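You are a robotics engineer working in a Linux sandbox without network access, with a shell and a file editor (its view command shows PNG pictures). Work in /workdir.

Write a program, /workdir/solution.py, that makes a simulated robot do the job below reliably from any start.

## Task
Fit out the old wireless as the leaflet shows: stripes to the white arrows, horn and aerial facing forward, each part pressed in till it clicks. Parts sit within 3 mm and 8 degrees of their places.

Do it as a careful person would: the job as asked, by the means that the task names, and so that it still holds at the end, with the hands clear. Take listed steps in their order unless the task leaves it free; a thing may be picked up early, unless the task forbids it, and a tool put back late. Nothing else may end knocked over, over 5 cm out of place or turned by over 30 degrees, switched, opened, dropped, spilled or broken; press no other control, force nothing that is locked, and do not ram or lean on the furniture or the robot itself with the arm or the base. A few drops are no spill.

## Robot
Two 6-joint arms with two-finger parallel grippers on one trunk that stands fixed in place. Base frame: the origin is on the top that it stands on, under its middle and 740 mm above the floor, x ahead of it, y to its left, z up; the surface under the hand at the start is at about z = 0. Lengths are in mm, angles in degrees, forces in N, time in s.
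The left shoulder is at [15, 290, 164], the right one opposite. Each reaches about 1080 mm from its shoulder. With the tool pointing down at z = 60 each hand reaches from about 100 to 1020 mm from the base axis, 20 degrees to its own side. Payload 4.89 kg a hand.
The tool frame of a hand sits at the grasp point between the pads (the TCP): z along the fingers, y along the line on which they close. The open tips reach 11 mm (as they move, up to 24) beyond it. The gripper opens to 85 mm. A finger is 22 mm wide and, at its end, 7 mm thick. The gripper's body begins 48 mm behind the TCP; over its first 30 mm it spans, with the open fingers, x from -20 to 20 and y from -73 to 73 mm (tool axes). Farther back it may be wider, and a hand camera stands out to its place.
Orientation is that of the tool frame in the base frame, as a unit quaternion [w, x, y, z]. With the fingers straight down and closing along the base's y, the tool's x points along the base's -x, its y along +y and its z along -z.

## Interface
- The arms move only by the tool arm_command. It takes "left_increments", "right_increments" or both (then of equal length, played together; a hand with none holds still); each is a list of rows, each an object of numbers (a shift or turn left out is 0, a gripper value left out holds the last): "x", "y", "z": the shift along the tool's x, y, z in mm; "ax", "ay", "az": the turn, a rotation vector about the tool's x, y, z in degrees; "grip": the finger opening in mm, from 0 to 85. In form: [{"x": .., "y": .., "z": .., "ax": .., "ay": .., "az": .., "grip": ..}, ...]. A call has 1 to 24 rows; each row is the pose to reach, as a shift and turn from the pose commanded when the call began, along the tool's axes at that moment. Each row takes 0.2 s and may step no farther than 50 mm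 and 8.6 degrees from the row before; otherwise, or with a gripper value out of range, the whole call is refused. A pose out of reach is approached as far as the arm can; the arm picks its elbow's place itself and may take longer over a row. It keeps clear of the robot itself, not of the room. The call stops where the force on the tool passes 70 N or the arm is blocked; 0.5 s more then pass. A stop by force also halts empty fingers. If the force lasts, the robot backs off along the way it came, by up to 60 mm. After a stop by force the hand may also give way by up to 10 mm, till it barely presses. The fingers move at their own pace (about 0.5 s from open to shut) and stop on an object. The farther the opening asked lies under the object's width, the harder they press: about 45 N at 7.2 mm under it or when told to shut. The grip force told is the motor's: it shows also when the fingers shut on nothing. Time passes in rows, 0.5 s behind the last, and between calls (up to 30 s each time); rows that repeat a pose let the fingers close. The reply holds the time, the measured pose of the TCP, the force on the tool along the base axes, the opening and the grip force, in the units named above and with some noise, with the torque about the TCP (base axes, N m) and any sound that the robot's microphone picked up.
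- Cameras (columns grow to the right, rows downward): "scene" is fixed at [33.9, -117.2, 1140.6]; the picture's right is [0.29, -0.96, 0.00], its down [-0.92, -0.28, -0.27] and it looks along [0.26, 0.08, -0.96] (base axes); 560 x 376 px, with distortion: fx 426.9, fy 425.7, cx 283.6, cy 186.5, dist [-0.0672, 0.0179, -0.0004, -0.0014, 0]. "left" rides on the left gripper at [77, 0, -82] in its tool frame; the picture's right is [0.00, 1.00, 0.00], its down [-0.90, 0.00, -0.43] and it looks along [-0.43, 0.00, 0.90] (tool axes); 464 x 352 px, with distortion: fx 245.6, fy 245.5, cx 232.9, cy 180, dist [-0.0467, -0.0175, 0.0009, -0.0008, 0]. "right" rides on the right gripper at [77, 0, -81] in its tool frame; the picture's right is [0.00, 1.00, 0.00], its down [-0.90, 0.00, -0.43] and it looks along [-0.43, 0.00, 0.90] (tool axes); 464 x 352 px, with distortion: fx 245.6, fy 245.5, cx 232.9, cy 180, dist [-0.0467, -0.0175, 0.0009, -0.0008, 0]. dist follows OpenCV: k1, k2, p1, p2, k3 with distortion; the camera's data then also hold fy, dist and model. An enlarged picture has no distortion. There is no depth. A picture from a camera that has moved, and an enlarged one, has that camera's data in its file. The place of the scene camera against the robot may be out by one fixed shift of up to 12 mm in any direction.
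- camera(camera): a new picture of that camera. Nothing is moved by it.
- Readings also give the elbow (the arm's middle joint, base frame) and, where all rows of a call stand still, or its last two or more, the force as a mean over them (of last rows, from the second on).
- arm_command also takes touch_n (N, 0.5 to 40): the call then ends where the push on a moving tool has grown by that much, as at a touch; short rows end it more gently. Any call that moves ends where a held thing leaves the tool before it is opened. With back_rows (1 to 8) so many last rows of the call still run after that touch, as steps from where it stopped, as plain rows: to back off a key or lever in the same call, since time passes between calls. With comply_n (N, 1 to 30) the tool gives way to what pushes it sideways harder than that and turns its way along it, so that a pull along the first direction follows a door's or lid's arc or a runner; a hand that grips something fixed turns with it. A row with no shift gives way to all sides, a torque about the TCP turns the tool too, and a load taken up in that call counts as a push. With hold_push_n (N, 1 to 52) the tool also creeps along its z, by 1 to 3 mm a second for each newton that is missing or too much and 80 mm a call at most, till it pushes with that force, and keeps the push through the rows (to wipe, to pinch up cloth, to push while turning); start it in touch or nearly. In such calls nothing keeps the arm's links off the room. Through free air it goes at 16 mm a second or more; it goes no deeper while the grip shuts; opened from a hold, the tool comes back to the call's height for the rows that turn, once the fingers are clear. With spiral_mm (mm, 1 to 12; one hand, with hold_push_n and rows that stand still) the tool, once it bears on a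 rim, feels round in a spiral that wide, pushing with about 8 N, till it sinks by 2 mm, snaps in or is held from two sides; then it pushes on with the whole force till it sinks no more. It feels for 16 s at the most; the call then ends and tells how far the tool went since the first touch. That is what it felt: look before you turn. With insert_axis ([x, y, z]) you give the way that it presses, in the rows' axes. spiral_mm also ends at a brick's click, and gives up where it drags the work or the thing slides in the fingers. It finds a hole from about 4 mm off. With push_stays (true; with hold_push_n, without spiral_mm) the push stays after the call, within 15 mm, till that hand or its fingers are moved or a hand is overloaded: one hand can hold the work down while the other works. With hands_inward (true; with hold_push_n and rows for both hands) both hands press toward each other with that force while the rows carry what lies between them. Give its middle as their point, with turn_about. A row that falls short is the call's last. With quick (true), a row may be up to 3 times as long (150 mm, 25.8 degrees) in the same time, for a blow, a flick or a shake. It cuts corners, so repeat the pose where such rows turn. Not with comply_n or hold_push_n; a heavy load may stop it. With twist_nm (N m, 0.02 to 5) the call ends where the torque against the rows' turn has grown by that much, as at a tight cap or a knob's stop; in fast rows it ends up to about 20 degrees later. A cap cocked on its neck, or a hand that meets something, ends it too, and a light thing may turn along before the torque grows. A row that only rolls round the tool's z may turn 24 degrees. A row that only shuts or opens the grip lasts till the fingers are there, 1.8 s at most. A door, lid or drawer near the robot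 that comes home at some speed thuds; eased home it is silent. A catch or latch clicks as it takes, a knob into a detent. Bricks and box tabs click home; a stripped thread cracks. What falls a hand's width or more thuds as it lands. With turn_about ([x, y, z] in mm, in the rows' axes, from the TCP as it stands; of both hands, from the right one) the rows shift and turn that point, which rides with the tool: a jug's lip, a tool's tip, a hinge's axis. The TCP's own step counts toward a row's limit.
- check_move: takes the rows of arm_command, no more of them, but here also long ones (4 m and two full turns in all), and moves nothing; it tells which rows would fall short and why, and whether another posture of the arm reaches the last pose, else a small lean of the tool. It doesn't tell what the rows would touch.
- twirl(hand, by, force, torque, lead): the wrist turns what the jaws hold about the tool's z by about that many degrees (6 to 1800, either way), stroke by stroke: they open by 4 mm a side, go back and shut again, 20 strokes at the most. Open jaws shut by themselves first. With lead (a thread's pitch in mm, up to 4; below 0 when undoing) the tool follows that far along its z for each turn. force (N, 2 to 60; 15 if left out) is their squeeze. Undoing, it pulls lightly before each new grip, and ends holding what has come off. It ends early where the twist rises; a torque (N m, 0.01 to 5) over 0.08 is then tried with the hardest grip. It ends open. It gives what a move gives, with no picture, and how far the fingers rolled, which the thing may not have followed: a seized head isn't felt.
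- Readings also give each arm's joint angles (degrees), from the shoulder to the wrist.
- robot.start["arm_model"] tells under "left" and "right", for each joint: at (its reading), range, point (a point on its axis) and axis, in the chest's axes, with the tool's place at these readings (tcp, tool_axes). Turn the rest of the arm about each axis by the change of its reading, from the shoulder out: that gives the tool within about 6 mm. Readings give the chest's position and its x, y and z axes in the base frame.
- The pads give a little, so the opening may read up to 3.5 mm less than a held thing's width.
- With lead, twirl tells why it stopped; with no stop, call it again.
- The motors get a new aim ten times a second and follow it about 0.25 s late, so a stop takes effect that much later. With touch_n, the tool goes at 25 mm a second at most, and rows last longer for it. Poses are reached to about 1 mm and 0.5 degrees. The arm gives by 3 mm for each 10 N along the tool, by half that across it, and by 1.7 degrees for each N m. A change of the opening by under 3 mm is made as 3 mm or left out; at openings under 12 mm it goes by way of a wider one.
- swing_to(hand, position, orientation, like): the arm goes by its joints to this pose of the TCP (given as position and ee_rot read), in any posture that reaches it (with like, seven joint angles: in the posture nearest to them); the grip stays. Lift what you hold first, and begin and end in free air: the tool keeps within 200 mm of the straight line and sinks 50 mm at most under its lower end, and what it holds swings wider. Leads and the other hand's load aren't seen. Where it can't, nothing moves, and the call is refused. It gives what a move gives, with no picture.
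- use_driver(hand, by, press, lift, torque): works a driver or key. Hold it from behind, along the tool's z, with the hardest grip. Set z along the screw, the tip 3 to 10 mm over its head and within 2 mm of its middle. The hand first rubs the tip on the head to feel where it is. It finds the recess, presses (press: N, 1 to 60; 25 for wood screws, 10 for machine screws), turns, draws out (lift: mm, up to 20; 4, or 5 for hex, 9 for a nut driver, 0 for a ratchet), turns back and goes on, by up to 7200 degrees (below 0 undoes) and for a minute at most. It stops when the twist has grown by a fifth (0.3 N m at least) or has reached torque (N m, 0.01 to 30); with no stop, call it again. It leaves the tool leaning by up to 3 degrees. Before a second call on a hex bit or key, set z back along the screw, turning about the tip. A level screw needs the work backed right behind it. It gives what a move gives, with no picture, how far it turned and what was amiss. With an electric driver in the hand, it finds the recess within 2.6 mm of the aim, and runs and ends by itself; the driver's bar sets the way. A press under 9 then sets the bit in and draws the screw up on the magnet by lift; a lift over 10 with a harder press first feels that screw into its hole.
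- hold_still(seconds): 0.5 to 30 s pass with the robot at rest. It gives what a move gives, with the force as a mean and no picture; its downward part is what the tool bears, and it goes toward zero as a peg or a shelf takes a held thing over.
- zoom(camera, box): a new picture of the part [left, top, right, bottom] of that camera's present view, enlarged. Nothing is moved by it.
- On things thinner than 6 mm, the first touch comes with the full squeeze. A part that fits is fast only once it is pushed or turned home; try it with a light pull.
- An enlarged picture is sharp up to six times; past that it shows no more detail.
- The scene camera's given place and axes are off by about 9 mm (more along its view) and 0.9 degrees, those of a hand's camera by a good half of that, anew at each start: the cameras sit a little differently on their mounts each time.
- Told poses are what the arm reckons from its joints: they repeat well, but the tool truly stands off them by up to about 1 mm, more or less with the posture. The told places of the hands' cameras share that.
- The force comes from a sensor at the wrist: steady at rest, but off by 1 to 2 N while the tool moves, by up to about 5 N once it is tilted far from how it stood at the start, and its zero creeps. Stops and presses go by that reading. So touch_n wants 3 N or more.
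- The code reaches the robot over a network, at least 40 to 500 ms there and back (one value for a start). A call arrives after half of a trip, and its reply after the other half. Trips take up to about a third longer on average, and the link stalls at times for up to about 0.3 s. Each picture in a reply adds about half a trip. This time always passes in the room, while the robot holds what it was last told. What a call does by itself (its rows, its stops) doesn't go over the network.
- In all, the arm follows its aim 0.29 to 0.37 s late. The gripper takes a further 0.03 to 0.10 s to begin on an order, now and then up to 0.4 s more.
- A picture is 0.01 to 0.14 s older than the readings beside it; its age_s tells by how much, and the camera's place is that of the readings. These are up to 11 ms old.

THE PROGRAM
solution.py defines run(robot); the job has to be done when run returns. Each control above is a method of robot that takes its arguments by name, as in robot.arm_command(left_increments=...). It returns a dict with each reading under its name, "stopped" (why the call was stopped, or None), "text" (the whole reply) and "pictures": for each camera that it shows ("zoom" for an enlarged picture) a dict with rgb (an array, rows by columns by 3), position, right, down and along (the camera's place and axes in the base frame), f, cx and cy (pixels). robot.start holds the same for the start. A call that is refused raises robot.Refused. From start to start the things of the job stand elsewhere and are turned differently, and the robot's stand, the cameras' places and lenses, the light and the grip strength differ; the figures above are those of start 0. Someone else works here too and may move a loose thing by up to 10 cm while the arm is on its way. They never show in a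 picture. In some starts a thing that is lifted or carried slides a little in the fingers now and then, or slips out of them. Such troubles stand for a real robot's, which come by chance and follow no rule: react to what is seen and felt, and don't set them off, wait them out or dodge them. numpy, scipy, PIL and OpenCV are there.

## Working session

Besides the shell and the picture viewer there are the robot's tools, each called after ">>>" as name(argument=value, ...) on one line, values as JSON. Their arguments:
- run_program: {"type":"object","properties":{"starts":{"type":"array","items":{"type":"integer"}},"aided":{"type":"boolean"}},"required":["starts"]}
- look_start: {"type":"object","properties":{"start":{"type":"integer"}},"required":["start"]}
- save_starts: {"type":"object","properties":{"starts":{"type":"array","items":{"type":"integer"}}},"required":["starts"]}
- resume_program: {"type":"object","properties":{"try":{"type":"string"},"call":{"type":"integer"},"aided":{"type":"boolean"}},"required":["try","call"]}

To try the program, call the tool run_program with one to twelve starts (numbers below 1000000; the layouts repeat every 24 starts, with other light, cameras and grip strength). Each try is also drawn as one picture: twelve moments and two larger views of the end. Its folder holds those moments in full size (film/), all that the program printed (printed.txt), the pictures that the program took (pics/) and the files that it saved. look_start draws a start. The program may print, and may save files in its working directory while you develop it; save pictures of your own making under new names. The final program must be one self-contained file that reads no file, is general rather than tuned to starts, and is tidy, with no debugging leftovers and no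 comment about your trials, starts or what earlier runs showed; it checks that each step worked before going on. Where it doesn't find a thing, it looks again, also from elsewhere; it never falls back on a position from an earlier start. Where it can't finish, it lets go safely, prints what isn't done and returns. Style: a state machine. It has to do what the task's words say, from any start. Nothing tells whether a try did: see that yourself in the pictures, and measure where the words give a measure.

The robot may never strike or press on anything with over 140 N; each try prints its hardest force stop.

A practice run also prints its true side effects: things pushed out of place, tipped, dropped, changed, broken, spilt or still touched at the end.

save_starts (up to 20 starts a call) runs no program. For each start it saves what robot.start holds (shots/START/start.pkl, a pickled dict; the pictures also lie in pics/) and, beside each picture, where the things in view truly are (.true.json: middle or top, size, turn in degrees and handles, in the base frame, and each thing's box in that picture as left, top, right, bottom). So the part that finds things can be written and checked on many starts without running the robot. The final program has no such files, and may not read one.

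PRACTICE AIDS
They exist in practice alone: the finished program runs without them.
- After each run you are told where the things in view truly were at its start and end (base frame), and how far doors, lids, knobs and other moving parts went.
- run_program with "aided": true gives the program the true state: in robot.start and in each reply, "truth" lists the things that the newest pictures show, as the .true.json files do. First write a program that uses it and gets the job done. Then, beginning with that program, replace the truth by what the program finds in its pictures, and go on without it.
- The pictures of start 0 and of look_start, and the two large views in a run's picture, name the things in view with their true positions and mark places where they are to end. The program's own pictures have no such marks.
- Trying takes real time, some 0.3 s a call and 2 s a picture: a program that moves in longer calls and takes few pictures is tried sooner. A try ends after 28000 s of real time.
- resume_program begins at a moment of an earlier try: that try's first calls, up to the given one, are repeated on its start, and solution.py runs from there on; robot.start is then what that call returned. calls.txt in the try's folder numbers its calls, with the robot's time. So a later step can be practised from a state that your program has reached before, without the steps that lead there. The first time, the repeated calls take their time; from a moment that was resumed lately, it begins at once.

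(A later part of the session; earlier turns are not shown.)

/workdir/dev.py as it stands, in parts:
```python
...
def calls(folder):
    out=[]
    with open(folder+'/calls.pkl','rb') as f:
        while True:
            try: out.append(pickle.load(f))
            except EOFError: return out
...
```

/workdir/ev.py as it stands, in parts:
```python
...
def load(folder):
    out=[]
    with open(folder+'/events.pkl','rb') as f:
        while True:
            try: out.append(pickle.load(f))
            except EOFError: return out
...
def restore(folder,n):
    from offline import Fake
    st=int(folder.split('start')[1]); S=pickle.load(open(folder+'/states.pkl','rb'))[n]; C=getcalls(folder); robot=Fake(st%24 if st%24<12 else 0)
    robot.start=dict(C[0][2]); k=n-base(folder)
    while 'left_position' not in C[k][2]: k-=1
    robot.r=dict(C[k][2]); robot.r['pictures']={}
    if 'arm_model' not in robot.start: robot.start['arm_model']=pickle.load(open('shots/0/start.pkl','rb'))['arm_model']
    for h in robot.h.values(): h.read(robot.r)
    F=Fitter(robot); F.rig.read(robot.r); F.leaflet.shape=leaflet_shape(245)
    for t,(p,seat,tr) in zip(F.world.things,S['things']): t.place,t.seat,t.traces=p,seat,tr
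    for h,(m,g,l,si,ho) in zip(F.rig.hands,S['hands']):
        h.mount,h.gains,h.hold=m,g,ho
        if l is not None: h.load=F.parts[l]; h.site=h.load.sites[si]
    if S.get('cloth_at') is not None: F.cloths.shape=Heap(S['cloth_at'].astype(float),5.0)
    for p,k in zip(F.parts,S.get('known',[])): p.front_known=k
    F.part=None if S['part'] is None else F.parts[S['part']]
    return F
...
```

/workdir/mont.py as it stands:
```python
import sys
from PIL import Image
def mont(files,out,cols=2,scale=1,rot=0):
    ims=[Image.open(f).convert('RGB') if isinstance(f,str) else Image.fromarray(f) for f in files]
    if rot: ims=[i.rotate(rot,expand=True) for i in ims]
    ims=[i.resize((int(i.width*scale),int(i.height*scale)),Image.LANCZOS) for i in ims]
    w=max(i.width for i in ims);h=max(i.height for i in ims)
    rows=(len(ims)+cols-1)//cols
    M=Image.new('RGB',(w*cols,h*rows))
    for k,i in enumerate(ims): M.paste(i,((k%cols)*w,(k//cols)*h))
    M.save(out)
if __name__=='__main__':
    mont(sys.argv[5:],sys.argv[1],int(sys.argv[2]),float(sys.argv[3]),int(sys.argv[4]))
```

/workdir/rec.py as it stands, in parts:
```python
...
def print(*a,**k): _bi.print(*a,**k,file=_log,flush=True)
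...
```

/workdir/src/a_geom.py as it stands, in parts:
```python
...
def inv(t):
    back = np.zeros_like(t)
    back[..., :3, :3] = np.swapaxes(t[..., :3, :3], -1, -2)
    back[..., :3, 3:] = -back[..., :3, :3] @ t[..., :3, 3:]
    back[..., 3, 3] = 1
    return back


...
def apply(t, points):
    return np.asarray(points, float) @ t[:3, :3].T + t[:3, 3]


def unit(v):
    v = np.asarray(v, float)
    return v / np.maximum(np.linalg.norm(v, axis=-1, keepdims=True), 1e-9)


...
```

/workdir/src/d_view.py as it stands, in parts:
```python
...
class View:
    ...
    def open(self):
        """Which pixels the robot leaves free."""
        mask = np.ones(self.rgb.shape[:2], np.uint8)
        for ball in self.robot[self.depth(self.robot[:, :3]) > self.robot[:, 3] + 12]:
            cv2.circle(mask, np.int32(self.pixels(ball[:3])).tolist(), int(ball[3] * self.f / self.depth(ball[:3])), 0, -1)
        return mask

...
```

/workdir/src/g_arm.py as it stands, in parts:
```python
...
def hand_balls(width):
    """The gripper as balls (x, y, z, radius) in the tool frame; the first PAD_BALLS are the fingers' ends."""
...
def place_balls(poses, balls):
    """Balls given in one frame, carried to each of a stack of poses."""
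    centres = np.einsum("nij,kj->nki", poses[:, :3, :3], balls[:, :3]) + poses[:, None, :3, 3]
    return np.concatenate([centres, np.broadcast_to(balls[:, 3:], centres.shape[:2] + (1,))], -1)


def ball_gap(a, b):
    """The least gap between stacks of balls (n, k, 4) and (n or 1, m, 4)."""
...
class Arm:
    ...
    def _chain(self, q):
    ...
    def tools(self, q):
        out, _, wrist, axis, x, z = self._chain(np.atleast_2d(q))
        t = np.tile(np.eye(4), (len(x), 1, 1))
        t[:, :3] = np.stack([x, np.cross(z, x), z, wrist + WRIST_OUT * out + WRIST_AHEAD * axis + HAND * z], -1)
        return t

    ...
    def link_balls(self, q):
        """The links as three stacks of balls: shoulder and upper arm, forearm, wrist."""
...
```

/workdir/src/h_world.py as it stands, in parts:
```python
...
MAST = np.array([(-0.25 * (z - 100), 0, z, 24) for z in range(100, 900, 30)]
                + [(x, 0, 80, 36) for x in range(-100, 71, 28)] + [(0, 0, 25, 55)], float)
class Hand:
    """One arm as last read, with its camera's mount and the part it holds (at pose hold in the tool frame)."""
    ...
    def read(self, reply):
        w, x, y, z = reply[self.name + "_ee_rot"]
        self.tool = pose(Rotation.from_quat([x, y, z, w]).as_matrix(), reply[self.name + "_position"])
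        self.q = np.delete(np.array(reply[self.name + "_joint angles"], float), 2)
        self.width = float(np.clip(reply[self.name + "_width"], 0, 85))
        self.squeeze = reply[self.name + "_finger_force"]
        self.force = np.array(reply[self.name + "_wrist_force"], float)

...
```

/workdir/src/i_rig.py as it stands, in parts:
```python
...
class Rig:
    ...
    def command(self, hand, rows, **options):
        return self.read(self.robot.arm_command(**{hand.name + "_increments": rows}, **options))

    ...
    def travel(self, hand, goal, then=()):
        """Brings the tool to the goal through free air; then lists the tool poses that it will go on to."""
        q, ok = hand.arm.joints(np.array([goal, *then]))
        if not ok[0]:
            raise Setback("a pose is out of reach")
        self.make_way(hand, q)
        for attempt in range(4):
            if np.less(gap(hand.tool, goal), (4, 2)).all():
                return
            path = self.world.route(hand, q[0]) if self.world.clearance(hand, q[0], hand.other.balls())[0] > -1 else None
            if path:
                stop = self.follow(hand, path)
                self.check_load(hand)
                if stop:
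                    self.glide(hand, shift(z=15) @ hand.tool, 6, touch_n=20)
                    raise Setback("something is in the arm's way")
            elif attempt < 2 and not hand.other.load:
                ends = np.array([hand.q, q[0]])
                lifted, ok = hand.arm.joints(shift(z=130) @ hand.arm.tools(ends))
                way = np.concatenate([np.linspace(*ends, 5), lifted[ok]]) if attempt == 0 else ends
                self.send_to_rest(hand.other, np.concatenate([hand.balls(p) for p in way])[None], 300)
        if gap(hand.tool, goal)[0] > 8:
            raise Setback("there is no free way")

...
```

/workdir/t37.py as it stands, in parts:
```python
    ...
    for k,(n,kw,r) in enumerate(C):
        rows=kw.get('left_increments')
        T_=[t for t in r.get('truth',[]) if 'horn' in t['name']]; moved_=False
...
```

```bash
cd /workdir && cat > t43.py <<'E'
from dev import *
import ev,glob,re
out=[];allq=[]
start=pickle.load(open('shots/0/start.pkl','rb'))
for f in sorted(glob.glob('runs/01[2456]_start*')):
    try: C=calls(f)
    except Exception as e: print(f,e); continue
    st=C[0][2] if 'arm_model' in C[0][2] else start
    H={n:Hand(n,st) for n in('left','right')}; H['left'].other,H['right'].other=H['right'],H['left']
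    for k,(n,kw,r) in enumerate(C):
        if n!='arm_command': continue
        for h in H.values(): h.read(r)
        h=H['left' if 'left_increments' in kw else 'right']
        L=[l for l in r['text'].split('\n') if 'out of reach' in l]
        allq.append((f,k,h.name,h.q,h.other.q,h.width,h.other.width,L[0] if L else '',h.arm.base,h.other.arm.base))
pickle.dump(allq,open('allq.pkl','wb'))
for a in allq:
    if a[7]: print(a[0][5:],a[1],a[2][0],a[3].round(),a[4][:2].round(),re.sub('.*\(row','(row',a[7])[:110])
E
python t43.py | cut -c1-220 | awk 'NR<=90'
```

```text
012_start0 81 r [ 24. -47. 138.  80.  96. 138.] [ 23. -17.] (row 3: the arm would meet the robot's body; short by 13.0 mm and 7.0 degrees)
012_start0 83 r [ 24. -47. 138.  80.  96. 138.] [ 23. -17.] (row 1: the arm would meet the robot's body; short by 13.0 mm and 7.0 degrees)
012_start0 85 r [ 24. -47. 138.  80.  96. 138.] [ 23. -17.] (row 1: the arm would meet the robot's body; short by 13.0 mm and 7.0 degrees)
012_start1 429 l [ 71.  44.  66. 111.  90. -93.] [ 10. -15.] (row 20: the arm would meet the other arm; short by 4.0 mm and 4.0 degrees)
012_start1 431 l [ 71.  44.  66. 111.  90. -93.] [ 10. -15.] (row 1: the arm would meet the other arm; short by 2.0 mm and 3.0 degrees)
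012_start1 433 l [ 71.  44.  66. 111.  90. -93.] [ 10. -15.] (row 1: the arm would meet the other arm; short by 2.0 mm and 3.0 degrees)
012_start1 436 l [ 71.  44.  66. 111.  90. -93.] [ 10. -15.] (row 1: the arm would meet the other arm; short by 5.0 mm and 1.0 degrees)
012_start1 438 l [ 71.  44.  66. 111.  90. -93.] [ 10. -15.] (row 1: the arm would meet the other arm; short by 4.0 mm and 0.0 degrees)
012_start1 460 l [ 71.  44.  64. 110.  89. -69.] [ 10. -15.] (row 9: the arm would meet the other arm; short by 4.0 mm and 1.0 degrees)
012_start1 462 l [ 71.  44.  64. 110.  89. -69.] [ 10. -15.] (row 1: the arm would meet the other arm; short by 3.0 mm and 1.0 degrees)
012_start1 464 l [ 71.  44.  64. 110.  89. -69.] [ 10. -15.] (row 1: the arm would meet the other arm; short by 3.0 mm and 1.0 degrees)
012_start1 467 l [ 71.  44.  64. 110.  89. -69.] [ 10. -15.] (row 1: the arm would meet the other arm; short by 5.0 mm and 0.0 degrees)
012_start1 469 l [ 71.  45.  64. 110.  89. -69.] [ 10. -15.] (row 1: the arm would meet the other arm; short by 4.0 mm and 0.0 degrees)
012_start1 490 l [  71.   45.   64.  109.   89. -106.] [ 10. -15.] (row 14: the arm would meet the other arm; short by 4.0 mm and 3.0 degrees)
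012_start1 492 l [  71.   45.   64.  109.   89. -107.] [ 10. -15.] (row 2: the arm would meet the other arm; short by 4.0 mm and 3.0 degrees)
012_start1 494 l [  71.   45.   64.  109.   89. -107.] [ 10. -15.] (row 2: the arm would meet the other arm; short by 4.0 mm and 2.0 degrees)
012_start1 497 l [  71.   45.   64.  109.   89. -107.] [ 10. -15.] (row 1: the arm would meet the other arm; short by 5.0 mm and 1.0 degrees)
012_start1 499 l [  71.   45.   64.  110.   89. -107.] [ 10. -15.] (row 1: the arm would meet the other arm; short by 4.0 mm and 0.0 degrees)
012_start1 524 l [  71.   48.   66.  114.   90. -123.] [ 10. -15.] (row 9: the arm would meet the robot's body; short by 5.0 mm and 0.0 degrees)
014_start1 490 r [-10. -30.  90.  60.  90. 102.] [65. 36.] (row 7: the arm would meet the other arm; short by 16.0 mm and 3.0 degrees)
014_start1 612 l [  71.  -13.  100.  107.  102. -146.] [35. 53.] (row 1: the arm would meet the other arm; short by 3.0 mm and 4.0 degrees)
014_start1 614 l [  71.  -13.  100.  107.  102. -146.] [35. 53.] (row 1: the arm would meet the other arm; short by 3.0 mm and 4.0 degrees)
014_start1 616 l [  71.  -13.  100.  107.  102. -146.] [35. 53.] (row 1: the arm would meet the other arm; short by 3.0 mm and 4.0 degrees)
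014_start1 619 l [  71.  -13.  100.  107.  102. -146.] [35. 53.] (row 1: the arm would meet the other arm; short by 34.0 mm and 4.0 degrees)
014_start1 621 l [  71.  -13.  100.  107.  102. -146.] [35. 53.] (row 1: the arm would meet the other arm; short by 35.0 mm and 3.0 degrees)
014_start1 623 l [  71.  -13.  100.  107.  102. -146.] [35. 53.] (row 1: the arm would meet the other arm; short by 32.0 mm and 3.0 degrees)
014_start1 625 l [  71.  -13.  100.  107.  102. -146.] [35. 53.] (row 1: the arm would meet the other arm; short by 34.0 mm and 3.0 degrees)
014_start1 627 l [  71.  -13.  100.  107.  102. -146.] [35. 53.] (row 1: the arm would meet the other arm; short by 33.0 mm and 5.0 degrees)
014_start1 629 l [  70.  -13.   99.  106.  102. -145.] [35. 53.] (row 1: the arm would meet the other arm; short by 27.0 mm and 4.0 degrees)
014_start1 631 l [  70.  -13.   99.  106.  102. -145.] [35. 53.] (row 1: the arm would meet the other arm; short by 33.0 mm and 7.0 degrees)
014_start1 633 l [  70.  -13.   99.  106.  102. -145.] [35. 53.] (row 1: the arm would meet the other arm; short by 18.0 mm and 7.0 degrees)
014_start1 635 l [  70.  -13.   99.  106.  102. -145.] [35. 53.] (row 1: the arm would meet the other arm; short by 23.0 mm and 7.0 degrees)
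014_start1 637 l [  70.  -13.   99.  106.  102. -145.] [35. 53.] (row 1: the arm would meet the other arm; short by 33.0 mm and 7.0 degrees)
014_start1 638 l [ 88.   4.  86.  94. 119. -45.] [35. 53.] (row 12: the arm would meet the robot's body; short by 11.0 mm and 8.0 degrees)
014_start1 661 l [  71.  -13.  100.  108.  103. -148.] [35. 55.] (row 2: the arm would meet the other arm; short by 5.0 mm and 3.0 degrees)
014_start1 663 l [  71.  -13.  100.  108.  103. -148.] [35. 55.] (row 1: the arm would meet the other arm; short by 3.0 mm and 2.0 degrees)
014_start1 665 l [  71.  -13.  100.  108.  103. -148.] [35. 55.] (row 1: the arm would meet the other arm; short by 3.0 mm and 2.0 degrees)
014_start1 668 l [  71.  -13.  100.  108.  103. -148.] [35. 55.] (row 1: the arm would meet the other arm; short by 32.0 mm and 3.0 degrees)
014_start1 670 l [  71.  -13.  100.  108.  103. -148.] [35. 55.] (row 1: the arm would meet the other arm; short by 36.0 mm and 7.0 degrees)
014_start1 672 l [  71.  -13.  100.  108.  103. -148.] [35. 55.] (row 1: the arm would meet the other arm; short by 31.0 mm and 3.0 degrees)
014_start1 674 l [  71.  -13.  100.  108.  103. -148.] [35. 55.] (row 1: the arm would meet the other arm; short by 31.0 mm and 6.0 degrees)
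014_start1 676 l [  71.  -13.  100.  108.  103. -148.] [35. 55.] (row 1: the arm would meet the other arm; short by 32.0 mm and 2.0 degrees)
014_start1 678 l [  71.  -13.  100.  108.  103. -148.] [35. 55.] (row 1: the arm would meet the other arm; short by 35.0 mm and 3.0 degrees)
014_start1 702 l [  71.  -13.  100.  108.  103. -147.] [35. 54.] (row 1: the arm would meet the other arm; short by 3.0 mm and 3.0 degrees)
014_start1 704 l [  71.  -13.  100.  108.  103. -147.] [35. 54.] (row 1: the arm would meet the other arm; short by 3.0 mm and 3.0 degrees)
014_start1 707 l [  71.  -13.  100.  108.  103. -147.] [35. 54.] (row 1: the arm would meet the other arm; short by 36.0 mm and 2.0 degrees)
014_start1 709 l [  71.  -13.  100.  108.  103. -147.] [35. 54.] (row 1: the arm would meet the other arm; short by 34.0 mm and 4.0 degrees)
014_start1 711 l [  71.  -13.  100.  108.  103. -147.] [35. 54.] (row 1: the arm would meet the other arm; short by 35.0 mm and 1.0 degrees)
014_start1 733 l [  70.  -15.   96.  105.  105. -127.] [35. 54.] (row 22: the arm would meet the other arm; short by 9.0 mm and 5.0 degrees)
014_start1 734 l [  70.  -15.   96.  105.  105. -127.] [35. 54.] (row 1: the arm would meet the other arm; short by 9.0 mm and 5.0 degrees)
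014_start1 736 l [  70.  -15.   96.  105.  105. -127.] [35. 54.] (row 1: the arm would meet the other arm; short by 12.0 mm and 6.0 degrees)
014_start1 738 l [  70.  -15.   96.  105.  105. -127.] [35. 54.] (row 1: the arm would meet the other arm; short by 12.0 mm and 6.0 degrees)
014_start1 740 l [  70.  -15.   96.  105.  105. -127.] [35. 54.] (row 1: the arm would meet the other arm; short by 27.0 mm and 5.0 degrees)
014_start1 742 l [  70.  -15.   96.  105.  105. -127.] [35. 54.] (row 1: the arm would meet the other arm; short by 27.0 mm and 5.0 degrees)
014_start1 744 l [  70.  -15.   96.  105.  105. -127.] [35. 54.] (row 1: the arm would meet the other arm; short by 27.0 mm and 5.0 degrees)
014_start3 790 l [  9. -24.  87.  63.  88. 135.] [72. 25.] (row 10: the arm would meet the other arm; short by 9.0 mm and 3.0 degrees)
014_start3 819 l [  25.  -21.   73.   69.   90. -139.] [72. 26.] (row 7: the arm would meet the other arm; short by 21.0 mm and 2.0 degrees)
014_start3 1027 l [ 71.  60.  52. 147.  82. 128.] [ 35. -30.] (row 4: the arm would meet the robot's body; short by 5.0 mm and 0.0 degrees)
014_start4 803 l [ 71.  60.  50. 138.  83. -14.] [ 35. -15.] (row 3: the arm would meet the robot's body; short by 6.0 mm and 0.0 degrees)
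014_start4 829 l [ 70.  61.  55. 152.  80. 166.] [ 10. -30.] (row 7: the arm would meet the robot's body; short by 4.0 mm and 0.0 degrees)
014_start4 850 l [ 71.  60.  51. 138.  83. -14.] [ 35. -15.] (row 3: the arm would meet the robot's body; short by 6.0 mm and 0.0 degrees)
016_start11 298 l [   9.   13.  117.  129.   88. -111.] [61. 52.] (row 2: the arm would meet the other arm; short by 6.0 mm and 0.0 degrees)
016_start11 300 l [   9.   13.  117.  129.   88. -111.] [61. 52.] (row 1: the arm would meet the other arm; short by 5.0 mm and 0.0 degrees)
016_start11 366 l [ 72.   8.  87.  55. 110. 145.] [46. 15.] (row 13: the arm would meet the other arm; short by 24.0 mm and 6.0 degrees)
016_start11 368 l [ 72.   8.  87.  55. 110. 145.] [46. 15.] (row 1: the arm would meet the other arm; short by 25.0 mm and 6.0 degrees)
016_start11 370 l [ 72.   8.  87.  55. 110. 145.] [46. 15.] (row 1: the arm would meet the other arm; short by 25.0 mm and 6.0 degrees)
016_start11 372 l [ 72.   8.  87.  55. 110. 145.] [46. 15.] (row 1: the arm would meet the other arm; short by 25.0 mm and 6.0 degrees)
016_start11 422 l [ 39.  43.  43.  39.  90. -74.] [64. -1.] (row 9: the arm would meet the other arm; short by 6.0 mm and 9.0 degrees)
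016_start2 108 r [ 59.  34.  65. 105. 104.  37.] [-3. 18.] (row 10: the arm would meet the other arm; short by 34.0 mm and 7.0 degrees)
016_start2 109 r [ 59.  34.  65. 105. 104.  38.] [-3. 18.] (row 1: the arm would meet the other arm; short by 34.0 mm and 5.0 degrees)
016_start4 212 r [ 70.  64.  26.  93.  89. -34.] [ 59. -30.] (row 3: the arm would meet the robot's body; short by 8.0 mm and 0.0 degrees)
016_start4 214 r [ 70.  64.  26.  93.  89. -34.] [ 59. -30.] (row 1: the arm would meet the robot's body; short by 10.0 mm and 1.0 degrees)
016_start4 216 r [ 70.  64.  27.  94.  88. -34.] [ 59. -30.] (row 1: the arm would meet the robot's body; short by 9.0 mm and 1.0 degrees)
016_start4 218 r [ 70.  64.  27.  94.  88. -33.] [ 59. -30.] (row 1: the arm would meet the robot's body; short by 7.0 mm and 0.0 degrees)
016_start6 10 l [ 75.  12.  78.  70.  97. -25.] [-19.   6.] (row 2: the arm would meet the other arm; short by 12.0 mm and 1.0 degrees)
016_start6 13 l [ 75.  12.  78.  70.  97. -25.] [-19.   6.] (row 1: the arm would meet the other arm; short by 29.0 mm and 6.0 degrees)
016_start6 15 l [ 75.  12.  78.  70.  97. -25.] [-19.   6.] (row 1: the arm would meet the other arm; short by 29.0 mm and 6.0 degrees)
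016_start6 17 l [ 75.  12.  78.  70.  97. -25.] [-19.   6.] (row 1: the arm would meet the other arm; short by 29.0 mm and 6.0 degrees)
016_start6 19 l [ 75.  12.  78.  70.  97. -25.] [-19.   6.] (row 1: the arm would meet the other arm; short by 34.0 mm and 2.0 degrees)
016_start6 21 l [ 75.  12.  78.  70.  97. -25.] [-19.   6.] (row 1: the arm would meet the other arm; short by 34.0 mm and 2.0 degrees)
016_start6 23 l [ 75.  12.  78.  70.  97. -25.] [-19.   6.] (row 1: the arm would meet the other arm; short by 34.0 mm and 2.0 degrees)
016_start6 25 l [ 75.  12.  78.  70.  97. -25.] [-19.   6.] (row 1: the arm would meet the other arm; short by 34.0 mm and 2.0 degrees)
016_start7 10 l [ 66.   9.  87.  88. 114. -72.] [-16.   5.] (row 9: the arm would meet the other arm; short by 4.0 mm and 1.0 degrees)
016_start7 249 r [70. 64. 27. 89. 90. 11.] [ 35. -30.] (row 17: the arm would meet the robot's body; short by 8.0 mm and 1.0 degrees)
016_start7 251 r [70. 64. 27. 89. 90. 11.] [ 35. -30.] (row 1: the arm would meet the robot's body; short by 3.0 mm and 0.0 degrees)
016_start7 253 r [70. 64. 27. 89. 90. 11.] [ 35. -30.] (row 1: the arm would meet the robot's body; short by 3.0 mm and 0.0 degrees)
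016_start7 255 r [70. 64. 27. 89. 90. 11.] [ 35. -30.] (row 1: the arm would meet the robot's body; short by 4.0 mm and 0.0 degrees)
016_start7 258 r [70. 64. 27. 89. 90. 11.] [ 35. -30.] (row 1: the arm would meet the robot's body; short by 5.0 mm and 1.0 degrees)
016_start7 260 r [70. 64. 27. 89. 90. 11.] [ 35. -30.] (row 1: the arm would meet the robot's body; short by 4.0 mm and 0.0 degrees)
016_start7 262 r [70. 64. 27. 89. 90. 11.] [ 35. -30.] (row 1: the arm would meet the robot's body; short by 4.0 mm and 0.0 degrees)/workdir/t43.py:18: SyntaxWarning: invalid escape sequence '\('
  if a[7]: print(a[0][5:],a[1],a[2][0],a[3].round(),a[4][:2].round(),re.sub('.*\(row','(row',a[7])[:110])
```

```bash
cd /workdir && cat > t44.py <<'E'
from dev import *
A=pickle.load(open('allq.pkl','rb'))
st=pickle.load(open('shots/0/start.pkl','rb'))
H={n:Hand(n,st) for n in('left','right')}; H['left'].other,H['right'].other=H['right'],H['left']
def groups(h,q,w):
    u,f,wr=[b[0] for b in h.arm.link_balls(q)]
    return dict(sh=u[:4],el=u[4:7],up=u[7:],fo=f,wr=wr,gr=place_balls(h.arm.tools(q),hand_balls(w))[0],col=h.arm.column)
rows=[];seen=set()
for f,k,n,q,qo,w,wo,msg,b,bo in A:
    h=H[n]; G=groups(h,q,w); O=groups(h.other,qo,wo); O['mast']=MAST
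    gaps={(a,c):ball_gap(G[a][None],O[c][None])[0] for a in G if a!='col' for c in O}
    for a in('wr','gr'):
        for c in('sh','col','up'): gaps[(a,'own'+c)]=ball_gap(G[a][None],G[c][None])[0]
    rows.append((f,k,n,q,qo,msg,gaps))
    key=(f,n,tuple((q[:3]/5).round()))
    if msg and key not in seen:
        seen.add(key); print(f[5:],k,n[0],q.round(),qo.round(),'BODY' if 'body' in msg else 'ARM' if 'other arm' in msg else msg[-70:],[(a+'-'+c,round(g)) for (a,c),g in sorted(gaps.items(),key=lambda x:x[1])[:3]])
pickle.dump(rows,open('allg.pkl','wb'))
ok=[r for r in rows if not r[5]]
for key in rows[0][6]:
    v=np.sort([r[6][key] for r in ok])
    if v[0]<90: print(key,v[:6].round(),end='; ')
E
python t44.py | cut -c1-2500
```

```text
012_start0 81 r [ 24. -47. 138.  80.  96. 138.] [ 23. -17. 118.  97. 109. 104.] BODY [('gr-ownsh', 29), ('gr-ownup', 71), ('gr-owncol', 93)]
012_start1 429 l [ 71.  44.  66. 111.  90. -93.] [ 10. -15.  50.  35.  90. 120.] ARM [('gr-sh', 17), ('gr-col', 17), ('wr-up', 58)]
012_start1 524 l [  71.   48.   66.  114.   90. -123.] [ 10. -15.  50.  35.  90. 120.] BODY [('gr-sh', 13), ('gr-col', 25), ('wr-up', 43)]
014_start1 490 r [-10. -30.  90.  60.  90. 102.] [ 65.  36.  80. 116.  90.   5.] ARM [('sh-gr', 21), ('up-gr', 64), ('gr-wr', 77)]
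014_start1 612 l [  71.  -13.  100.  107.  102. -146.] [35. 53. 37. 26. 67. 12.] ARM [('gr-up', 49), ('gr-el', 52), ('wr-mast', 105)]
014_start1 638 l [ 88.   4.  86.  94. 119. -45.] [35. 53. 37. 26. 67. 12.] BODY [('wr-mast', -8), ('gr-up', 44), ('gr-mast', 60)]
014_start1 733 l [  70.  -15.   96.  105.  105. -127.] [35. 54. 35. 23. 67. 11.] ARM [('gr-el', 44), ('gr-up', 58), ('wr-mast', 121)]
014_start3 790 l [  9. -24.  87.  63.  88. 135.] [ 72.  25.  62.  61. 100. -20.] ARM [('gr-wr', 22), ('gr-fo', 70), ('wr-wr', 92)]
014_start3 819 l [  25.  -21.   73.   69.   90. -139.] [ 72.  26.  61.  58.  99. -20.] ARM [('gr-wr', 9), ('gr-fo', 48), ('fo-wr', 129)]
014_start3 1027 l [ 71.  60.  52. 147.  82. 128.] [ 35. -30.  90.  60.  90. 120.] BODY [('gr-col', 24), ('el-mast', 26), ('up-mast', 41)]
014_start4 803 l [ 71.  60.  50. 138.  83. -14.] [ 35. -15.  50.  35.  90.  94.] BODY [('el-mast', 26), ('gr-col', 28), ('up-mast', 41)]
014_start4 829 l [ 70.  61.  55. 152.  80. 166.] [  10.  -30.   90.   60.   90. -118.] BODY [('wr-sh', 20), ('gr-col', 25), ('el-mast', 27)]
016_start11 298 l [   9.   13.  117.  129.   88. -111.] [ 61.  52.  66. 140. 124.  54.] ARM [('wr-wr', 6), ('wr-fo', 23), ('gr-gr', 29)]
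016_start11 366 l [ 72.   8.  87.  55. 110. 145.] [ 46.  15.  98. 112.  90.   5.] ARM [('wr-el', 29), ('wr-up', 37), ('gr-wr', 57)]
016_start11 422 l [ 39.  43.  43.  39.  90. -74.] [  64.   -1.  124.  131.  104. -119.] ARM [('el-wr', 41), ('up-wr', 50), ('up-gr', 94)]
016_start2 108 r [ 59.  34.  65. 105. 104.  37.] [-3. 18. 97. 90. 92. -3.] ARM [('wr-el', 31), ('wr-up', 36), ('wr-fo', 70)]
016_start4 212 r [ 70.  64.  26.  93.  89. -34.] [ 59. -30.  90.  60.  90. 110.] BODY [('el-mast', 29), ('gr-col', 33), ('up-mast', 38)]
016_start6 10 l [ 75.  12.  78.  70.  97. -25.] [-19.   6.  88.  94.  90. -19.] ARM [('wr-el', 32), ('wr-up', 45), ('gr-up', 76)]
016_start7 10 l [ 66.   9.  87.  88. 114. -72.] [-16.   5.  83.  88.  90. -16.] ARM [('wr-el', 41), ('wr-up', 53), ('gr-up', 96)]
016_start7 249 r [70. 64. 27. 89. 90. 11.] [ 35. -30.  90.  60.  90. 120.] BODY [('el-mast', 31), ('up-mast', 40), ('gr-col', 50)]
016_start8 96 r [ 53.  29.  90. 150. 106.  25.] [  -2.   38.   70.   84.   57. -130.] ARM [('wr-up', 40), ('wr-el', 45), ('gr-up', 93)]
016_start8 437 l [ 70.  54.  55. 114.  84. -48.] [ 60. -30.  90.  60.  90. 119.] BODY [('gr-col', 17), ('el-mast', 41), ('gr-sh', 44)]
016_start8 548 l [  72.   58.   46.  104.   90. -137.] [ 60. -30.  90.  60.  90. 120.] BODY [('gr-col', 15), ('el-mast', 23), ('up-mast', 42)]
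016_start8 569 l [70. 64. 25. 83. 86.  9.] [ 60. -15.  50.  35.  90. 120.] BODY [('el-mast', 31), ('gr-col', 33), ('up-mast', 39)]
016_start8 585 l [70. 65. 22. 81. 88. -3.] [ 60. -15.  50.  35.  90. 120.] BODY [('el-mast', 30), ('gr-col', 34), ('up-mast', 38)]
016_start8 656 l [70. 67. 17. 73. 88.  2.] [ 60. -15.  50.  35.  90. 120.] BODY [('el-mast', 29), ('gr-col', 30), ('up-mast', 34)]
016_start9 123 l [ 55. -10.  94.  85. 100.   8.] [  35.   49.   35.   14.   86. -119.] ARM [('gr-el', 28), ('gr-up', 61), ('wr-el', 85)]
016_start9 341 l [ 75.   1.  92.  67. 116. 148.] [ 48.  18.  94. 112.  90.  -2.] ARM [('wr-el', 25), ('wr-up', 53), ('gr-wr', 65)]
('sh', 'wr') [41. 41. 41. 42. 43. 48.]; ('sh', 'gr') [29. 34. 41. 41. 42. 45.]; ('el', 'fo') [ 77.  80. 111. 132. 132. 141.]; ('el', 'wr') [29. 31. 32. 33. 33. 34.]; ('el', 'gr') [39. 47. 74. 75. 82. 83.]; ('el', 'mast') [25. 26. 27. 27. 27. 28.]; ('up', 'wr') [28. 29. 30. 33. 33. 35.]; ('up', 'gr') [36. 38. 42. 42. 42. 43.]; ('up', 'mast') [36. 36. 37. 37. 37. 39.]; ('fo', 'el') [ 29.  41.  62. 105. 111. 111.]; ('fo', 'up') [ 84.  97. 122. 123. 126. 128.]; ('fo', 'fo') [29. 36. 40. 41. 46. 49.]; ('fo', 'wr') [26. 27. 28. 28. 29. 31.]; ('fo', 'gr') [44. 45. 51. 52. 54. 55.]; ('wr', 'sh') [26. 30. 33. 35. 36. 37.]; ('wr', 'el') [38. 40. 40. 40. 41. 42.]; ('wr', 'up') [23. 25. 28. 33. 33. 33.]; ('wr', 'fo') [25. 35. 35. 36. 36. 37.]; ('wr', 'wr') [ 8. 28. 29. 30. 31. 31.]; ('wr', 'gr') [25. 26. 31. 32. 32. 32.]; ('wr', 'col') [21. 22. 24. 27. 38. 38.]; ('wr', 'mast') [30. 32. 34. 34. 37. 38.]; ('gr', 'sh') [12. 13. 14. 16. 18. 19.]; ('gr', 'el') [27. 27. 29. 30. 30. 30.]; ('gr', 'up') [27. 34. 35. 38. 38. 41.]; ('gr', 'fo') [25. 25. 27. 28. 29. 29.]; ('gr', 'wr') [10. 14. 15. 17. 19. 23.]; ('gr', 'gr') [2. 3. 3. 3. 3. 3.]; ('gr',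 'col') [ 7.  7.  8. 10. 11. 11.]; ('gr', 'mast') [30. 30. 32. 34. 36. 36.]; ('wr', 'ownsh') [31. 35. 39. 39. 43. 43.]; ('wr', 'owncol') [35. 37. 37. 42. 44. 44.]; ('wr', 'ownup') [26. 27. 28. 29. 34. 34.]; ('gr', 'ownsh') [27. 28. 28. 29. 29. 29.]; ('gr', 'owncol') [27. 41. 43. 44. 45. 46.]; ('gr', 'ownup') [66. 68. 69. 69. 70. 70.]; 
```

```bash
cd /workdir && cat > t45.py <<'E'
from dev import *
R=pickle.load(open('allg.pkl','rb')); A=pickle.load(open('allq.pkl','rb'))
st=pickle.load(open('shots/0/start.pkl','rb'))
H={n:Hand(n,st) for n in('left','right')}; H['left'].other,H['right'].other=H['right'],H['left']
seen=set()
for (f,k,n,q,qo,msg,gaps),a in zip(R,A):
    g={p:v for p,v in gaps.items() if 'el' in p or 'up' in p}; p=min(g,key=g.get)
    key=(f,n,bool(msg),tuple((q[:3]/6).round()))
    if key in seen or g[p]>(52 if msg else 34) or 'own' in p[1]: continue
    seen.add(key); h=H[n]
    e,qe,o,qq,w=(h,q,h.other,qo,a[6]) if p[0] in('el','up') else (h.other,qo,h,q,a[5])
    out,elbow,wrist,*_=e.arm._chain(qe[None]); out,elbow=out[0],elbow[0]; up=unit(elbow-e.arm.base); side=np.cross(out,up)
    B=MAST if p[1]=='mast' else np.concatenate([place_balls(o.arm.tools(qq),hand_balls(w))[0],*[b[0] for b in o.arm.link_balls(qq)]])
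    E=e.arm.link_balls(qe)[0][0][4:]
    d=np.linalg.norm(B[:,None,:3]-E[:,:3],axis=-1)-B[:,None,3]-E[:,3]; i=d.min(1).argmin(); v=B[i,:3]-elbow
    print('NO' if msg else '  ',f[5:],k,p,round(g[p]),'out %.0f along %.0f side %.0f r %.0f'%(v@out,v@up,v@side,B[i,3]),'idx',i,len(B),qe[:2].round())
E
python t45.py | sort -k4,5 | cut -c1-130
```

```text
   014_start1 713 ('gr', 'el') 27 out 101 along 99 side 4 r 11 idx 37 95 [35. 54.]
   016_start2 59 ('gr', 'el') 27 out -76 along 20 side -15 r 15 idx 40 95 [45. 57.]
   014_start4 269 ('gr', 'el') 29 out 235 along 15 side 46 r 11 idx 48 95 [35. 49.]
   016_start2 63 ('fo', 'el') 29 out 138 along 96 side -98 r 46 idx 84 95 [45. 57.]
   014_start1 748 ('gr', 'el') 30 out 102 along 102 side 5 r 11 idx 37 95 [35. 54.]
   016_start2 57 ('gr', 'el') 30 out -23 along 11 side -109 r 27 idx 62 95 [45. 57.]
   016_start9 143 ('gr', 'el') 30 out 185 along 97 side 22 r 15 idx 52 95 [35. 49.]
   016_start9 124 ('gr', 'el') 31 out 232 along 65 side 6 r 15 idx 63 95 [35. 49.]
   016_start8 547 ('el', 'mast') 25 out 253 along -12 side -21 r 24 idx 9 35 [72. 57.]
   014_start3 1025 ('el', 'mast') 27 out 251 along -28 side -27 r 24 idx 8 35 [71. 60.]
   016_start8 545 ('el', 'mast') 27 out 254 along -13 side -27 r 24 idx 9 35 [72. 56.]
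   016_start6 57 ('el', 'mast') 29 out 234 along 32 side 66 r 24 idx 11 35 [77. 46.]
   014_start4 800 ('el', 'mast') 30 out 259 along -16 side -16 r 24 idx 9 35 [71. 58.]
   016_start9 252 ('el', 'mast') 30 out 255 along -29 side 25 r 24 idx 8 35 [70. 60.]
   014_start3 1030 ('el', 'mast') 31 out 259 along -16 side -18 r 24 idx 9 35 [71. 57.]
   014_start4 811 ('el', 'mast') 31 out 259 along 2 side -27 r 24 idx 10 35 [72. 53.]
   016_start3 41 ('el', 'mast') 31 out 235 along 31 side 69 r 24 idx 11 35 [77. 46.]
   012_start0 38 ('el', 'mast') 32 out 235 along 31 side 71 r 24 idx 11 35 [77. 46.]
   014_start0 172 ('el', 'mast') 32 out 252 along -43 side 23 r 24 idx 7 35 [70. 64.]
   014_start4 825 ('el', 'mast') 32 out 255 along -30 side -30 r 24 idx 8 35 [70. 59.]
   016_start0 101 ('el', 'mast') 32 out 253 along -43 side 22 r 24 idx 7 35 [69. 64.]
   016_start9 267 ('el', 'mast') 32 out 255 along -44 side -0 r 24 idx 7 35 [69. 68.]
   016_start9 269 ('el', 'mast') 32 out 255 along -44 side 3 r 24 idx 7 35 [69. 67.]
   012_start0 141 ('el', 'mast') 33 out 253 along -43 side 23 r 24 idx 7 35 [69. 64.]
   014_start4 40 ('el', 'mast') 33 out 235 along 30 side 71 r 24 idx 11 35 [77. 46.]
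   016_start0 98 ('el', 'mast') 33 out 259 along -32 side 10 r 24 idx 8 35 [70. 62.]
   012_start0 137 ('el', 'mast') 34 out 260 along -32 side 8 r 24 idx 8 35 [69. 62.]
   014_start0 168 ('el', 'mast') 34 out 260 along -32 side 7 r 24 idx 8 35 [69. 62.]
   014_start0 171 ('el', 'mast') 34 out 260 along -32 side 6 r 24 idx 8 35 [69. 62.]
   014_start0 39 ('el', 'mast') 34 out 235 along 30 side 73 r 24 idx 11 35 [77. 46.]
   016_start0 100 ('el', 'mast') 34 out 260 along -32 side 5 r 24 idx 8 35 [69. 63.]
   016_start9 264 ('el', 'mast') 34 out 256 along -44 side -0 r 24 idx 7 35 [69. 68.]
   016_start9 266 ('el', 'mast') 34 out 256 along -44 side -0 r 24 idx 7 35 [69. 68.]
   014_start4 671 ('wr', 'up') 23 out 76 along -204 side -106 r 46 idx 93 95 [-85. -15.]
   014_start4 44 ('gr', 'up') 27 out 87 along -254 side -94 r 27 idx 62 95 [ 35. -15.]
   016_start4 524 ('wr', 'up') 33 out 90 along -134 side 125 r 48 idx 90 95 [39. 33.]
   016_start4 529 ('wr', 'up') 33 out 89 along -135 side 124 r 48 idx 90 95 [39. 33.]
   016_start7 288 ('wr', 'up') 33 out 187 along -106 side -124 r 46 idx 93 95 [-12.  34.]
   014_start3 813 ('up', 'wr') 28 out 113 along -49 side -125 r 46 idx 93 95 [21.  1.]
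   014_start3 841 ('up', 'wr') 29 out 158 along -73 side -129 r 48 idx 91 95 [12. -4.]
   014_start3 787 ('up', 'wr') 30 out 128 along -49 side -129 r 46 idx 93 95 [18. -1.]
   014_start3 918 ('el', 'wr') 32 out 103 along -50 side -132 r 48 idx 89 95 [36.  2.]
   014_start4 741 ('el', 'wr') 33 out 172 along 81 side 115 r 48 idx 91 95 [21. 31.]
   016_start7 284 ('up', 'wr') 33 out 187 along -106 side -124 r 46 idx 93 95 [-12.  34.]
   016_start9 594 ('up', 'wr') 33 out 132 along -80 side -134 r 48 idx 89 95 [35. 11.]
   014_start3 816 ('el', 'wr') 34 out 104 along -48 side -132 r 46 idx 93 95 [25.  1.]
NO 014_start3 1027 ('el', 'mast') 26 out 251 along -27 side -23 r 24 idx 8 35 [71. 60.]
NO 014_start4 803 ('el', 'mast') 26 out 251 along -27 side -25 r 24 idx 8 35 [71. 60.]
NO 014_start4 829 ('el', 'mast') 27 out 253 along -28 side -16 r 24 idx 8 35 [70. 61.]
NO 016_start4 212 ('el', 'mast') 29 out 250 along -41 side 25 r 24 idx 7 35 [70. 64.]
NO 016_start4 216 ('el', 'mast') 29 out 249 along -41 side 26 r 24 idx 7 35 [70. 64.]
NO 016_start7 249 ('el', 'mast') 31 out 251 along -42 side 26 r 24 idx 7 35 [70. 64.]
NO 016_start7 251 ('el', 'mast') 30 out 251 along -42 side 25 r 24 idx 7 35 [70. 64.]
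NO 016_start8 437 ('el', 'mast') 41 out 264 along -20 side -38 r 24 idx 9 35 [70. 54.]
NO 016_start8 548 ('el', 'mast') 23 out 253 along -12 side -14 r 24 idx 9 35 [72. 58.]
NO 016_start8 569 ('el', 'mast') 31 out 251 along -42 side -26 r 24 idx 7 35 [70. 64.]
NO 016_start8 592 ('el', 'mast') 28 out 251 along -41 side -13 r 24 idx 7 35 [70. 66.]
NO 016_start8 604 ('el', 'mast') 29 out 256 along -30 side -4 r 24 idx 8 35 [70. 63.]
NO 016_start11 422 ('el', 'wr') 41 out 276 along -43 side -57 r 46 idx 93 95 [39. 43.]
NO 016_start9 123 ('gr', 'el') 28 out 228 along 63 side 6 r 15 idx 63 95 [35. 49.]
NO 014_start1 612 ('gr', 'up') 49 out 237 along -78 side -35 r 4 idx 10 95 [35. 53.]
NO 014_start1 629 ('gr', 'up') 48 out 238 along -69 side -33 r 4 idx 10 95 [35. 53.]
NO 014_start1 638 ('gr', 'up') 44 out 221 along -155 side -59 r 4 idx 0 95 [35. 53.]
NO 016_start11 366 ('wr', 'el') 29 out 176 along -33 side 129 r 46 idx 93 95 [46. 15.]
NO 016_start2 108 ('wr', 'el') 31 out 166 along -41 side -132 r 46 idx 93 95 [-3. 18.]
NO 016_start6 10 ('wr', 'el') 32 out 236 along -31 side -103 r 46 idx 93 95 [-19.   6.]
NO 016_start7 10 ('wr', 'el') 41 out 289 along -39 side -14 r 46 idx 93 95 [-16.   5.]
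NO 016_start9 341 ('wr', 'el') 25 out 227 along 7 side 105 r 46 idx 93 95 [48. 18.]
NO 012_start1 524 ('wr', 'up') 43 out 162 along -333 side 141 r 48 idx 90 95 [ 10. -15.]
NO 016_start8 96 ('wr', 'up') 40 out 268 along -75 side -51 r 46 idx 93 95 [-2. 38.]
```

```bash
cd /workdir && cat > t46.py <<'E'
from dev import *
R=pickle.load(open('allg.pkl','rb')); A=pickle.load(open('allq.pkl','rb'))
st=pickle.load(open('shots/0/start.pkl','rb'))
H={n:Hand(n,st) for n in('left','right')}; H['left'].other,H['right'].other=H['right'],H['left']
seen=set()
for (f,k,n,q,qo,msg,gaps),a in zip(R,A):
    g={p:v for p,v in gaps.items() if p in(('gr','col'),('gr','sh'),('gr','ownsh'),('sh','gr'),('wr','sh'),('wr','col'),('gr','owncol'))}; p=min(g,key=g.get)
    key=(f,n,bool(msg),tuple((q/12).round()))
    if key in seen or g[p]>(35 if msg else 25): continue
    seen.add(key); h=H[n]
    G,qg,w,S,qs=(h.other,qo,a[6],h,q) if p[0]=='sh' else (h,q,a[5],h if 'own' in p[1] else h.other,q if 'own' in p[1] else qo)
    T=G.arm.tools(qg); B=np.concatenate([place_balls(T,hand_balls(w))[0],G.arm.link_balls(qg)[2][0]]); loc=np.c_[apply(inv(T[0]),B[:,:3]),B[:,3]]
    O=np.concatenate([S.arm.column,S.arm.link_balls(qs)[0][0][:4]])
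    d=np.linalg.norm(B[:,None,:3]-O[:,:3],axis=-1)-B[:,None,3]-O[:,3]; i,j=np.unravel_index(d.argmin(),d.shape)
    print(('BODY' if 'body' in msg else 'ARM ') if msg else 'ok  ',f[5:],k,p,round(g[p]),'ball',loc[i].round(),'z %.0f'%B[i,2],'other',j,apply(inv(T[0]),O[j,:3]).round(),'elmast %.0f'%gaps[('el','mast')],'sh %.0f col %.0f'%(gaps[('gr','sh')],gaps[('gr','col')]))
E
python t46.py | sort | cut -c1-160
```

```text
ARM  012_start1 429 ('gr', 'sh') 17 ball [-43.   7. -92.  15.] z 192 other 4 [-133.    5.  -63.] elmast 58 sh 17 col 17
ARM  012_start1 460 ('gr', 'col') 18 ball [-43.  -7. -92.  15.] z 192 other 3 [-139.  -30.  -69.] elmast 57 sh 21 col 18
ARM  012_start1 490 ('gr', 'sh') 19 ball [-43.   7. -92.  15.] z 192 other 4 [-132.   30.  -62.] elmast 56 sh 19 col 20
ARM  014_start1 490 ('sh', 'gr') 21 ball [  0. -62. -80.  15.] z 176 other 6 [  51. -147.  -69.] elmast 155 sh 750 col 742
BODY 012_start0 81 ('gr', 'ownsh') 29 ball [ -8. -46.   8.   4.] z 185 other 6 [-81. -93.  49.] elmast 366 sh 410 col 524
BODY 012_start1 524 ('gr', 'sh') 13 ball [ -40.    0. -108.   20.] z 155 other 5 [-132.   25. -116.] elmast 46 sh 13 col 25
BODY 014_start3 1027 ('gr', 'col') 24 ball [  0.  62. -80.  15.] z 122 other 2 [  32.  159. -104.] elmast 26 sh 59 col 24
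BODY 014_start4 803 ('gr', 'col') 28 ball [  0. -62. -80.  15.] z 140 other 2 [  70. -144.  -95.] elmast 26 sh 60 col 28
BODY 014_start4 829 ('wr', 'sh') 20 ball [-117.   28. -242.   48.] z 179 other 6 [-120.  158. -226.] elmast 27 sh 52 col 25
BODY 016_start4 212 ('gr', 'col') 33 ball [  0.  62. -80.  15.] z 190 other 3 [ -8. 176. -60.] elmast 29 sh 67 col 33
BODY 016_start8 437 ('gr', 'col') 17 ball [  0. -62. -80.  15.] z 130 other 2 [ -76. -120.  -60.] elmast 41 sh 44 col 17
BODY 016_start8 526 ('gr', 'col') 16 ball [ -0.  62. -80.  15.] z 130 other 2 [ 75. 120. -60.] elmast 40 sh 43 col 16
BODY 016_start8 548 ('gr', 'col') 15 ball [ -40.    0. -108.   20.] z 159 other 3 [-120.   64. -118.] elmast 23 sh 44 col 15
BODY 016_start8 569 ('gr', 'col') 33 ball [  0. -58. -65.  15.] z 176 other 3 [  87. -133.  -45.] elmast 31 sh 68 col 33
BODY 016_start8 585 ('gr', 'col') 34 ball [  0. -58. -65.  15.] z 184 other 3 [  63. -154.  -41.] elmast 30 sh 69 col 34
BODY 016_start8 636 ('gr', 'col') 33 ball [  0. -58. -65.  15.] z 179 other 3 [  67. -150.  -42.] elmast 30 sh 67 col 33
BODY 016_start8 650 ('gr', 'col') 31 ball [  0. -58. -65.  15.] z 181 other 3 [  53. -155.  -38.] elmast 32 sh 65 col 31
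BODY 016_start8 652 ('gr', 'col') 29 ball [  0. -58. -65.  15.] z 178 other 3 [  56. -153.  -42.] elmast 31 sh 63 col 29
ok   012_start1 521 ('gr', 'sh') 16 ball [-43.   7. -92.  15.] z 190 other 5 [-130.   28.  -66.] elmast 55 sh 16 col 22
ok   012_start1 523 ('gr', 'sh') 12 ball [-43.   7. -92.  15.] z 176 other 5 [-130.   27.  -79.] elmast 52 sh 12 col 22
ok   012_start1 549 ('gr', 'sh') 25 ball [ -40.    0. -108.   20.] z 158 other 4 [-146.  -18. -100.] elmast 59 sh 25 col 27
ok   014_start3 1025 ('gr', 'col') 25 ball [ -0.  62. -80.  15.] z 130 other 2 [ 30. 162. -98.] elmast 27 sh 58 col 25
ok   014_start3 528 ('gr', 'sh') 24 ball [ 79.   0. -97.  27.] z 181 other 4 [175. -59. -81.] elmast 76 sh 24 col 24
ok   014_start4 554 ('gr', 'sh') 20 ball [ -40.    0. -108.   20.] z 189 other 5 [-135.  -38. -102.] elmast 78 sh 20 col 24
ok   014_start4 671 ('gr', 'sh') 21 ball [  0. -62. -80.  15.] z 165 other 5 [  -2. -161.  -79.] elmast 101 sh 21 col 41
ok   014_start4 708 ('gr', 'col') 24 ball [ -0.  62. -80.  15.] z 181 other 3 [-81. 124. -50.] elmast 70 sh 29 col 24
ok   014_start4 800 ('gr', 'col') 18 ball [ -0. -62. -80.  15.] z 161 other 3 [  47. -145. -116.] elmast 30 sh 51 col 18
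ok   014_start4 805 ('gr', 'col') 11 ball [  0. -62. -80.  15.] z 190 other 3 [  47. -143.  -83.] elmast 38 sh 43 col 11
ok   014_start4 826 ('gr', 'col') 12 ball [  0.  62. -80.  15.] z 151 other 3 [ -22.  145. -120.] elmast 38 sh 35 col 12
ok   014_start4 831 ('gr', 'col') 7 ball [  0.  62. -80.  15.] z 162 other 3 [ -22.  145. -107.] elmast 42 sh 29 col 7
ok   014_start4 833 ('gr', 'col') 10 ball [  0.  62. -80.  15.] z 196 other 3 [-42. 145. -79.] elmast 45 sh 34 col 10
ok   014_start4 849 ('gr', 'col') 23 ball [  0. -62. -80.  15.] z 148 other 3 [  45. -144. -130.] elmast 28 sh 55 col 23
ok   016_start0 812 ('wr', 'col') 24 ball [  -0.   -0. -197.   46.] z 233 other 3 [ 114.   77. -212.] elmast 36 sh 57 col 35
ok   016_start0 813 ('wr', 'col') 21 ball [   0.    0. -242.   48.] z 234 other 3 [ 112.   77. -256.] elmast 35 sh 80 col 53
ok   016_start1 577 ('gr', 'col') 21 ball [-43.   7. -92.  15.] z 189 other 3 [-110.   84.  -72.] elmast 54 sh 41 col 21
ok   016_start1 580 ('gr', 'col') 22 ball [-43.   7. -92.  15.] z 134 other 2 [-110.   85.  -77.] elmast 46 sh 40 col 22
ok   016_start11 521 ('gr', 'col') 25 ball [-43.  -7. -92.  15.] z 177 other 3 [-129.  -72.  -86.] elmast 50 sh 53 col 25
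ok   016_start4 290 ('gr', 'col') 25 ball [ -0. -62. -80.  15.] z 173 other 3 [   8. -170.  -76.] elmast 39 sh 59 col 25
ok   016_start4 493 ('gr', 'col') 8 ball [ 79.   0. -97.  27.] z 188 other 3 [110. -98. -84.] elmast 61 sh 14 col 8
ok   016_start4 495 ('gr', 'col') 7 ball [ 79.   0. -97.  27.] z 176 other 3 [111. -97. -96.] elmast 59 sh 13 col 7
ok   016_start4 496 ('gr', 'col') 12 ball [ 79.   0. -97.  27.] z 134 other 2 [113. -99. -88.] elmast 52 sh 19 col 12
ok   016_start8 434 ('gr', 'col') 19 ball [  0. -62. -80.  15.] z 175 other 3 [ -82. -120.  -64.] elmast 47 sh 43 col 19
ok   016_start8 439 ('gr', 'col') 21 ball [  0. -58. -65.  15.] z 170 other 3 [ -82. -121.  -54.] elmast 48 sh 46 col 21
ok   016_start8 522 ('gr', 'col') 20 ball [  0.  62. -80.  15.] z 175 other 3 [ 84. 119. -64.] elmast 47 sh 44 col 20
ok   016_start8 545 ('gr', 'col') 16 ball [-43.   7. -92.  15.] z 189 other 3 [-122.   65.  -72.] elmast 27 sh 47 col 16
ok   016_start8 550 ('gr', 'col') 17 ball [-43.   7. -92.  15.] z 199 other 3 [-119.   63.  -62.] elmast 26 sh 47 col 17
```

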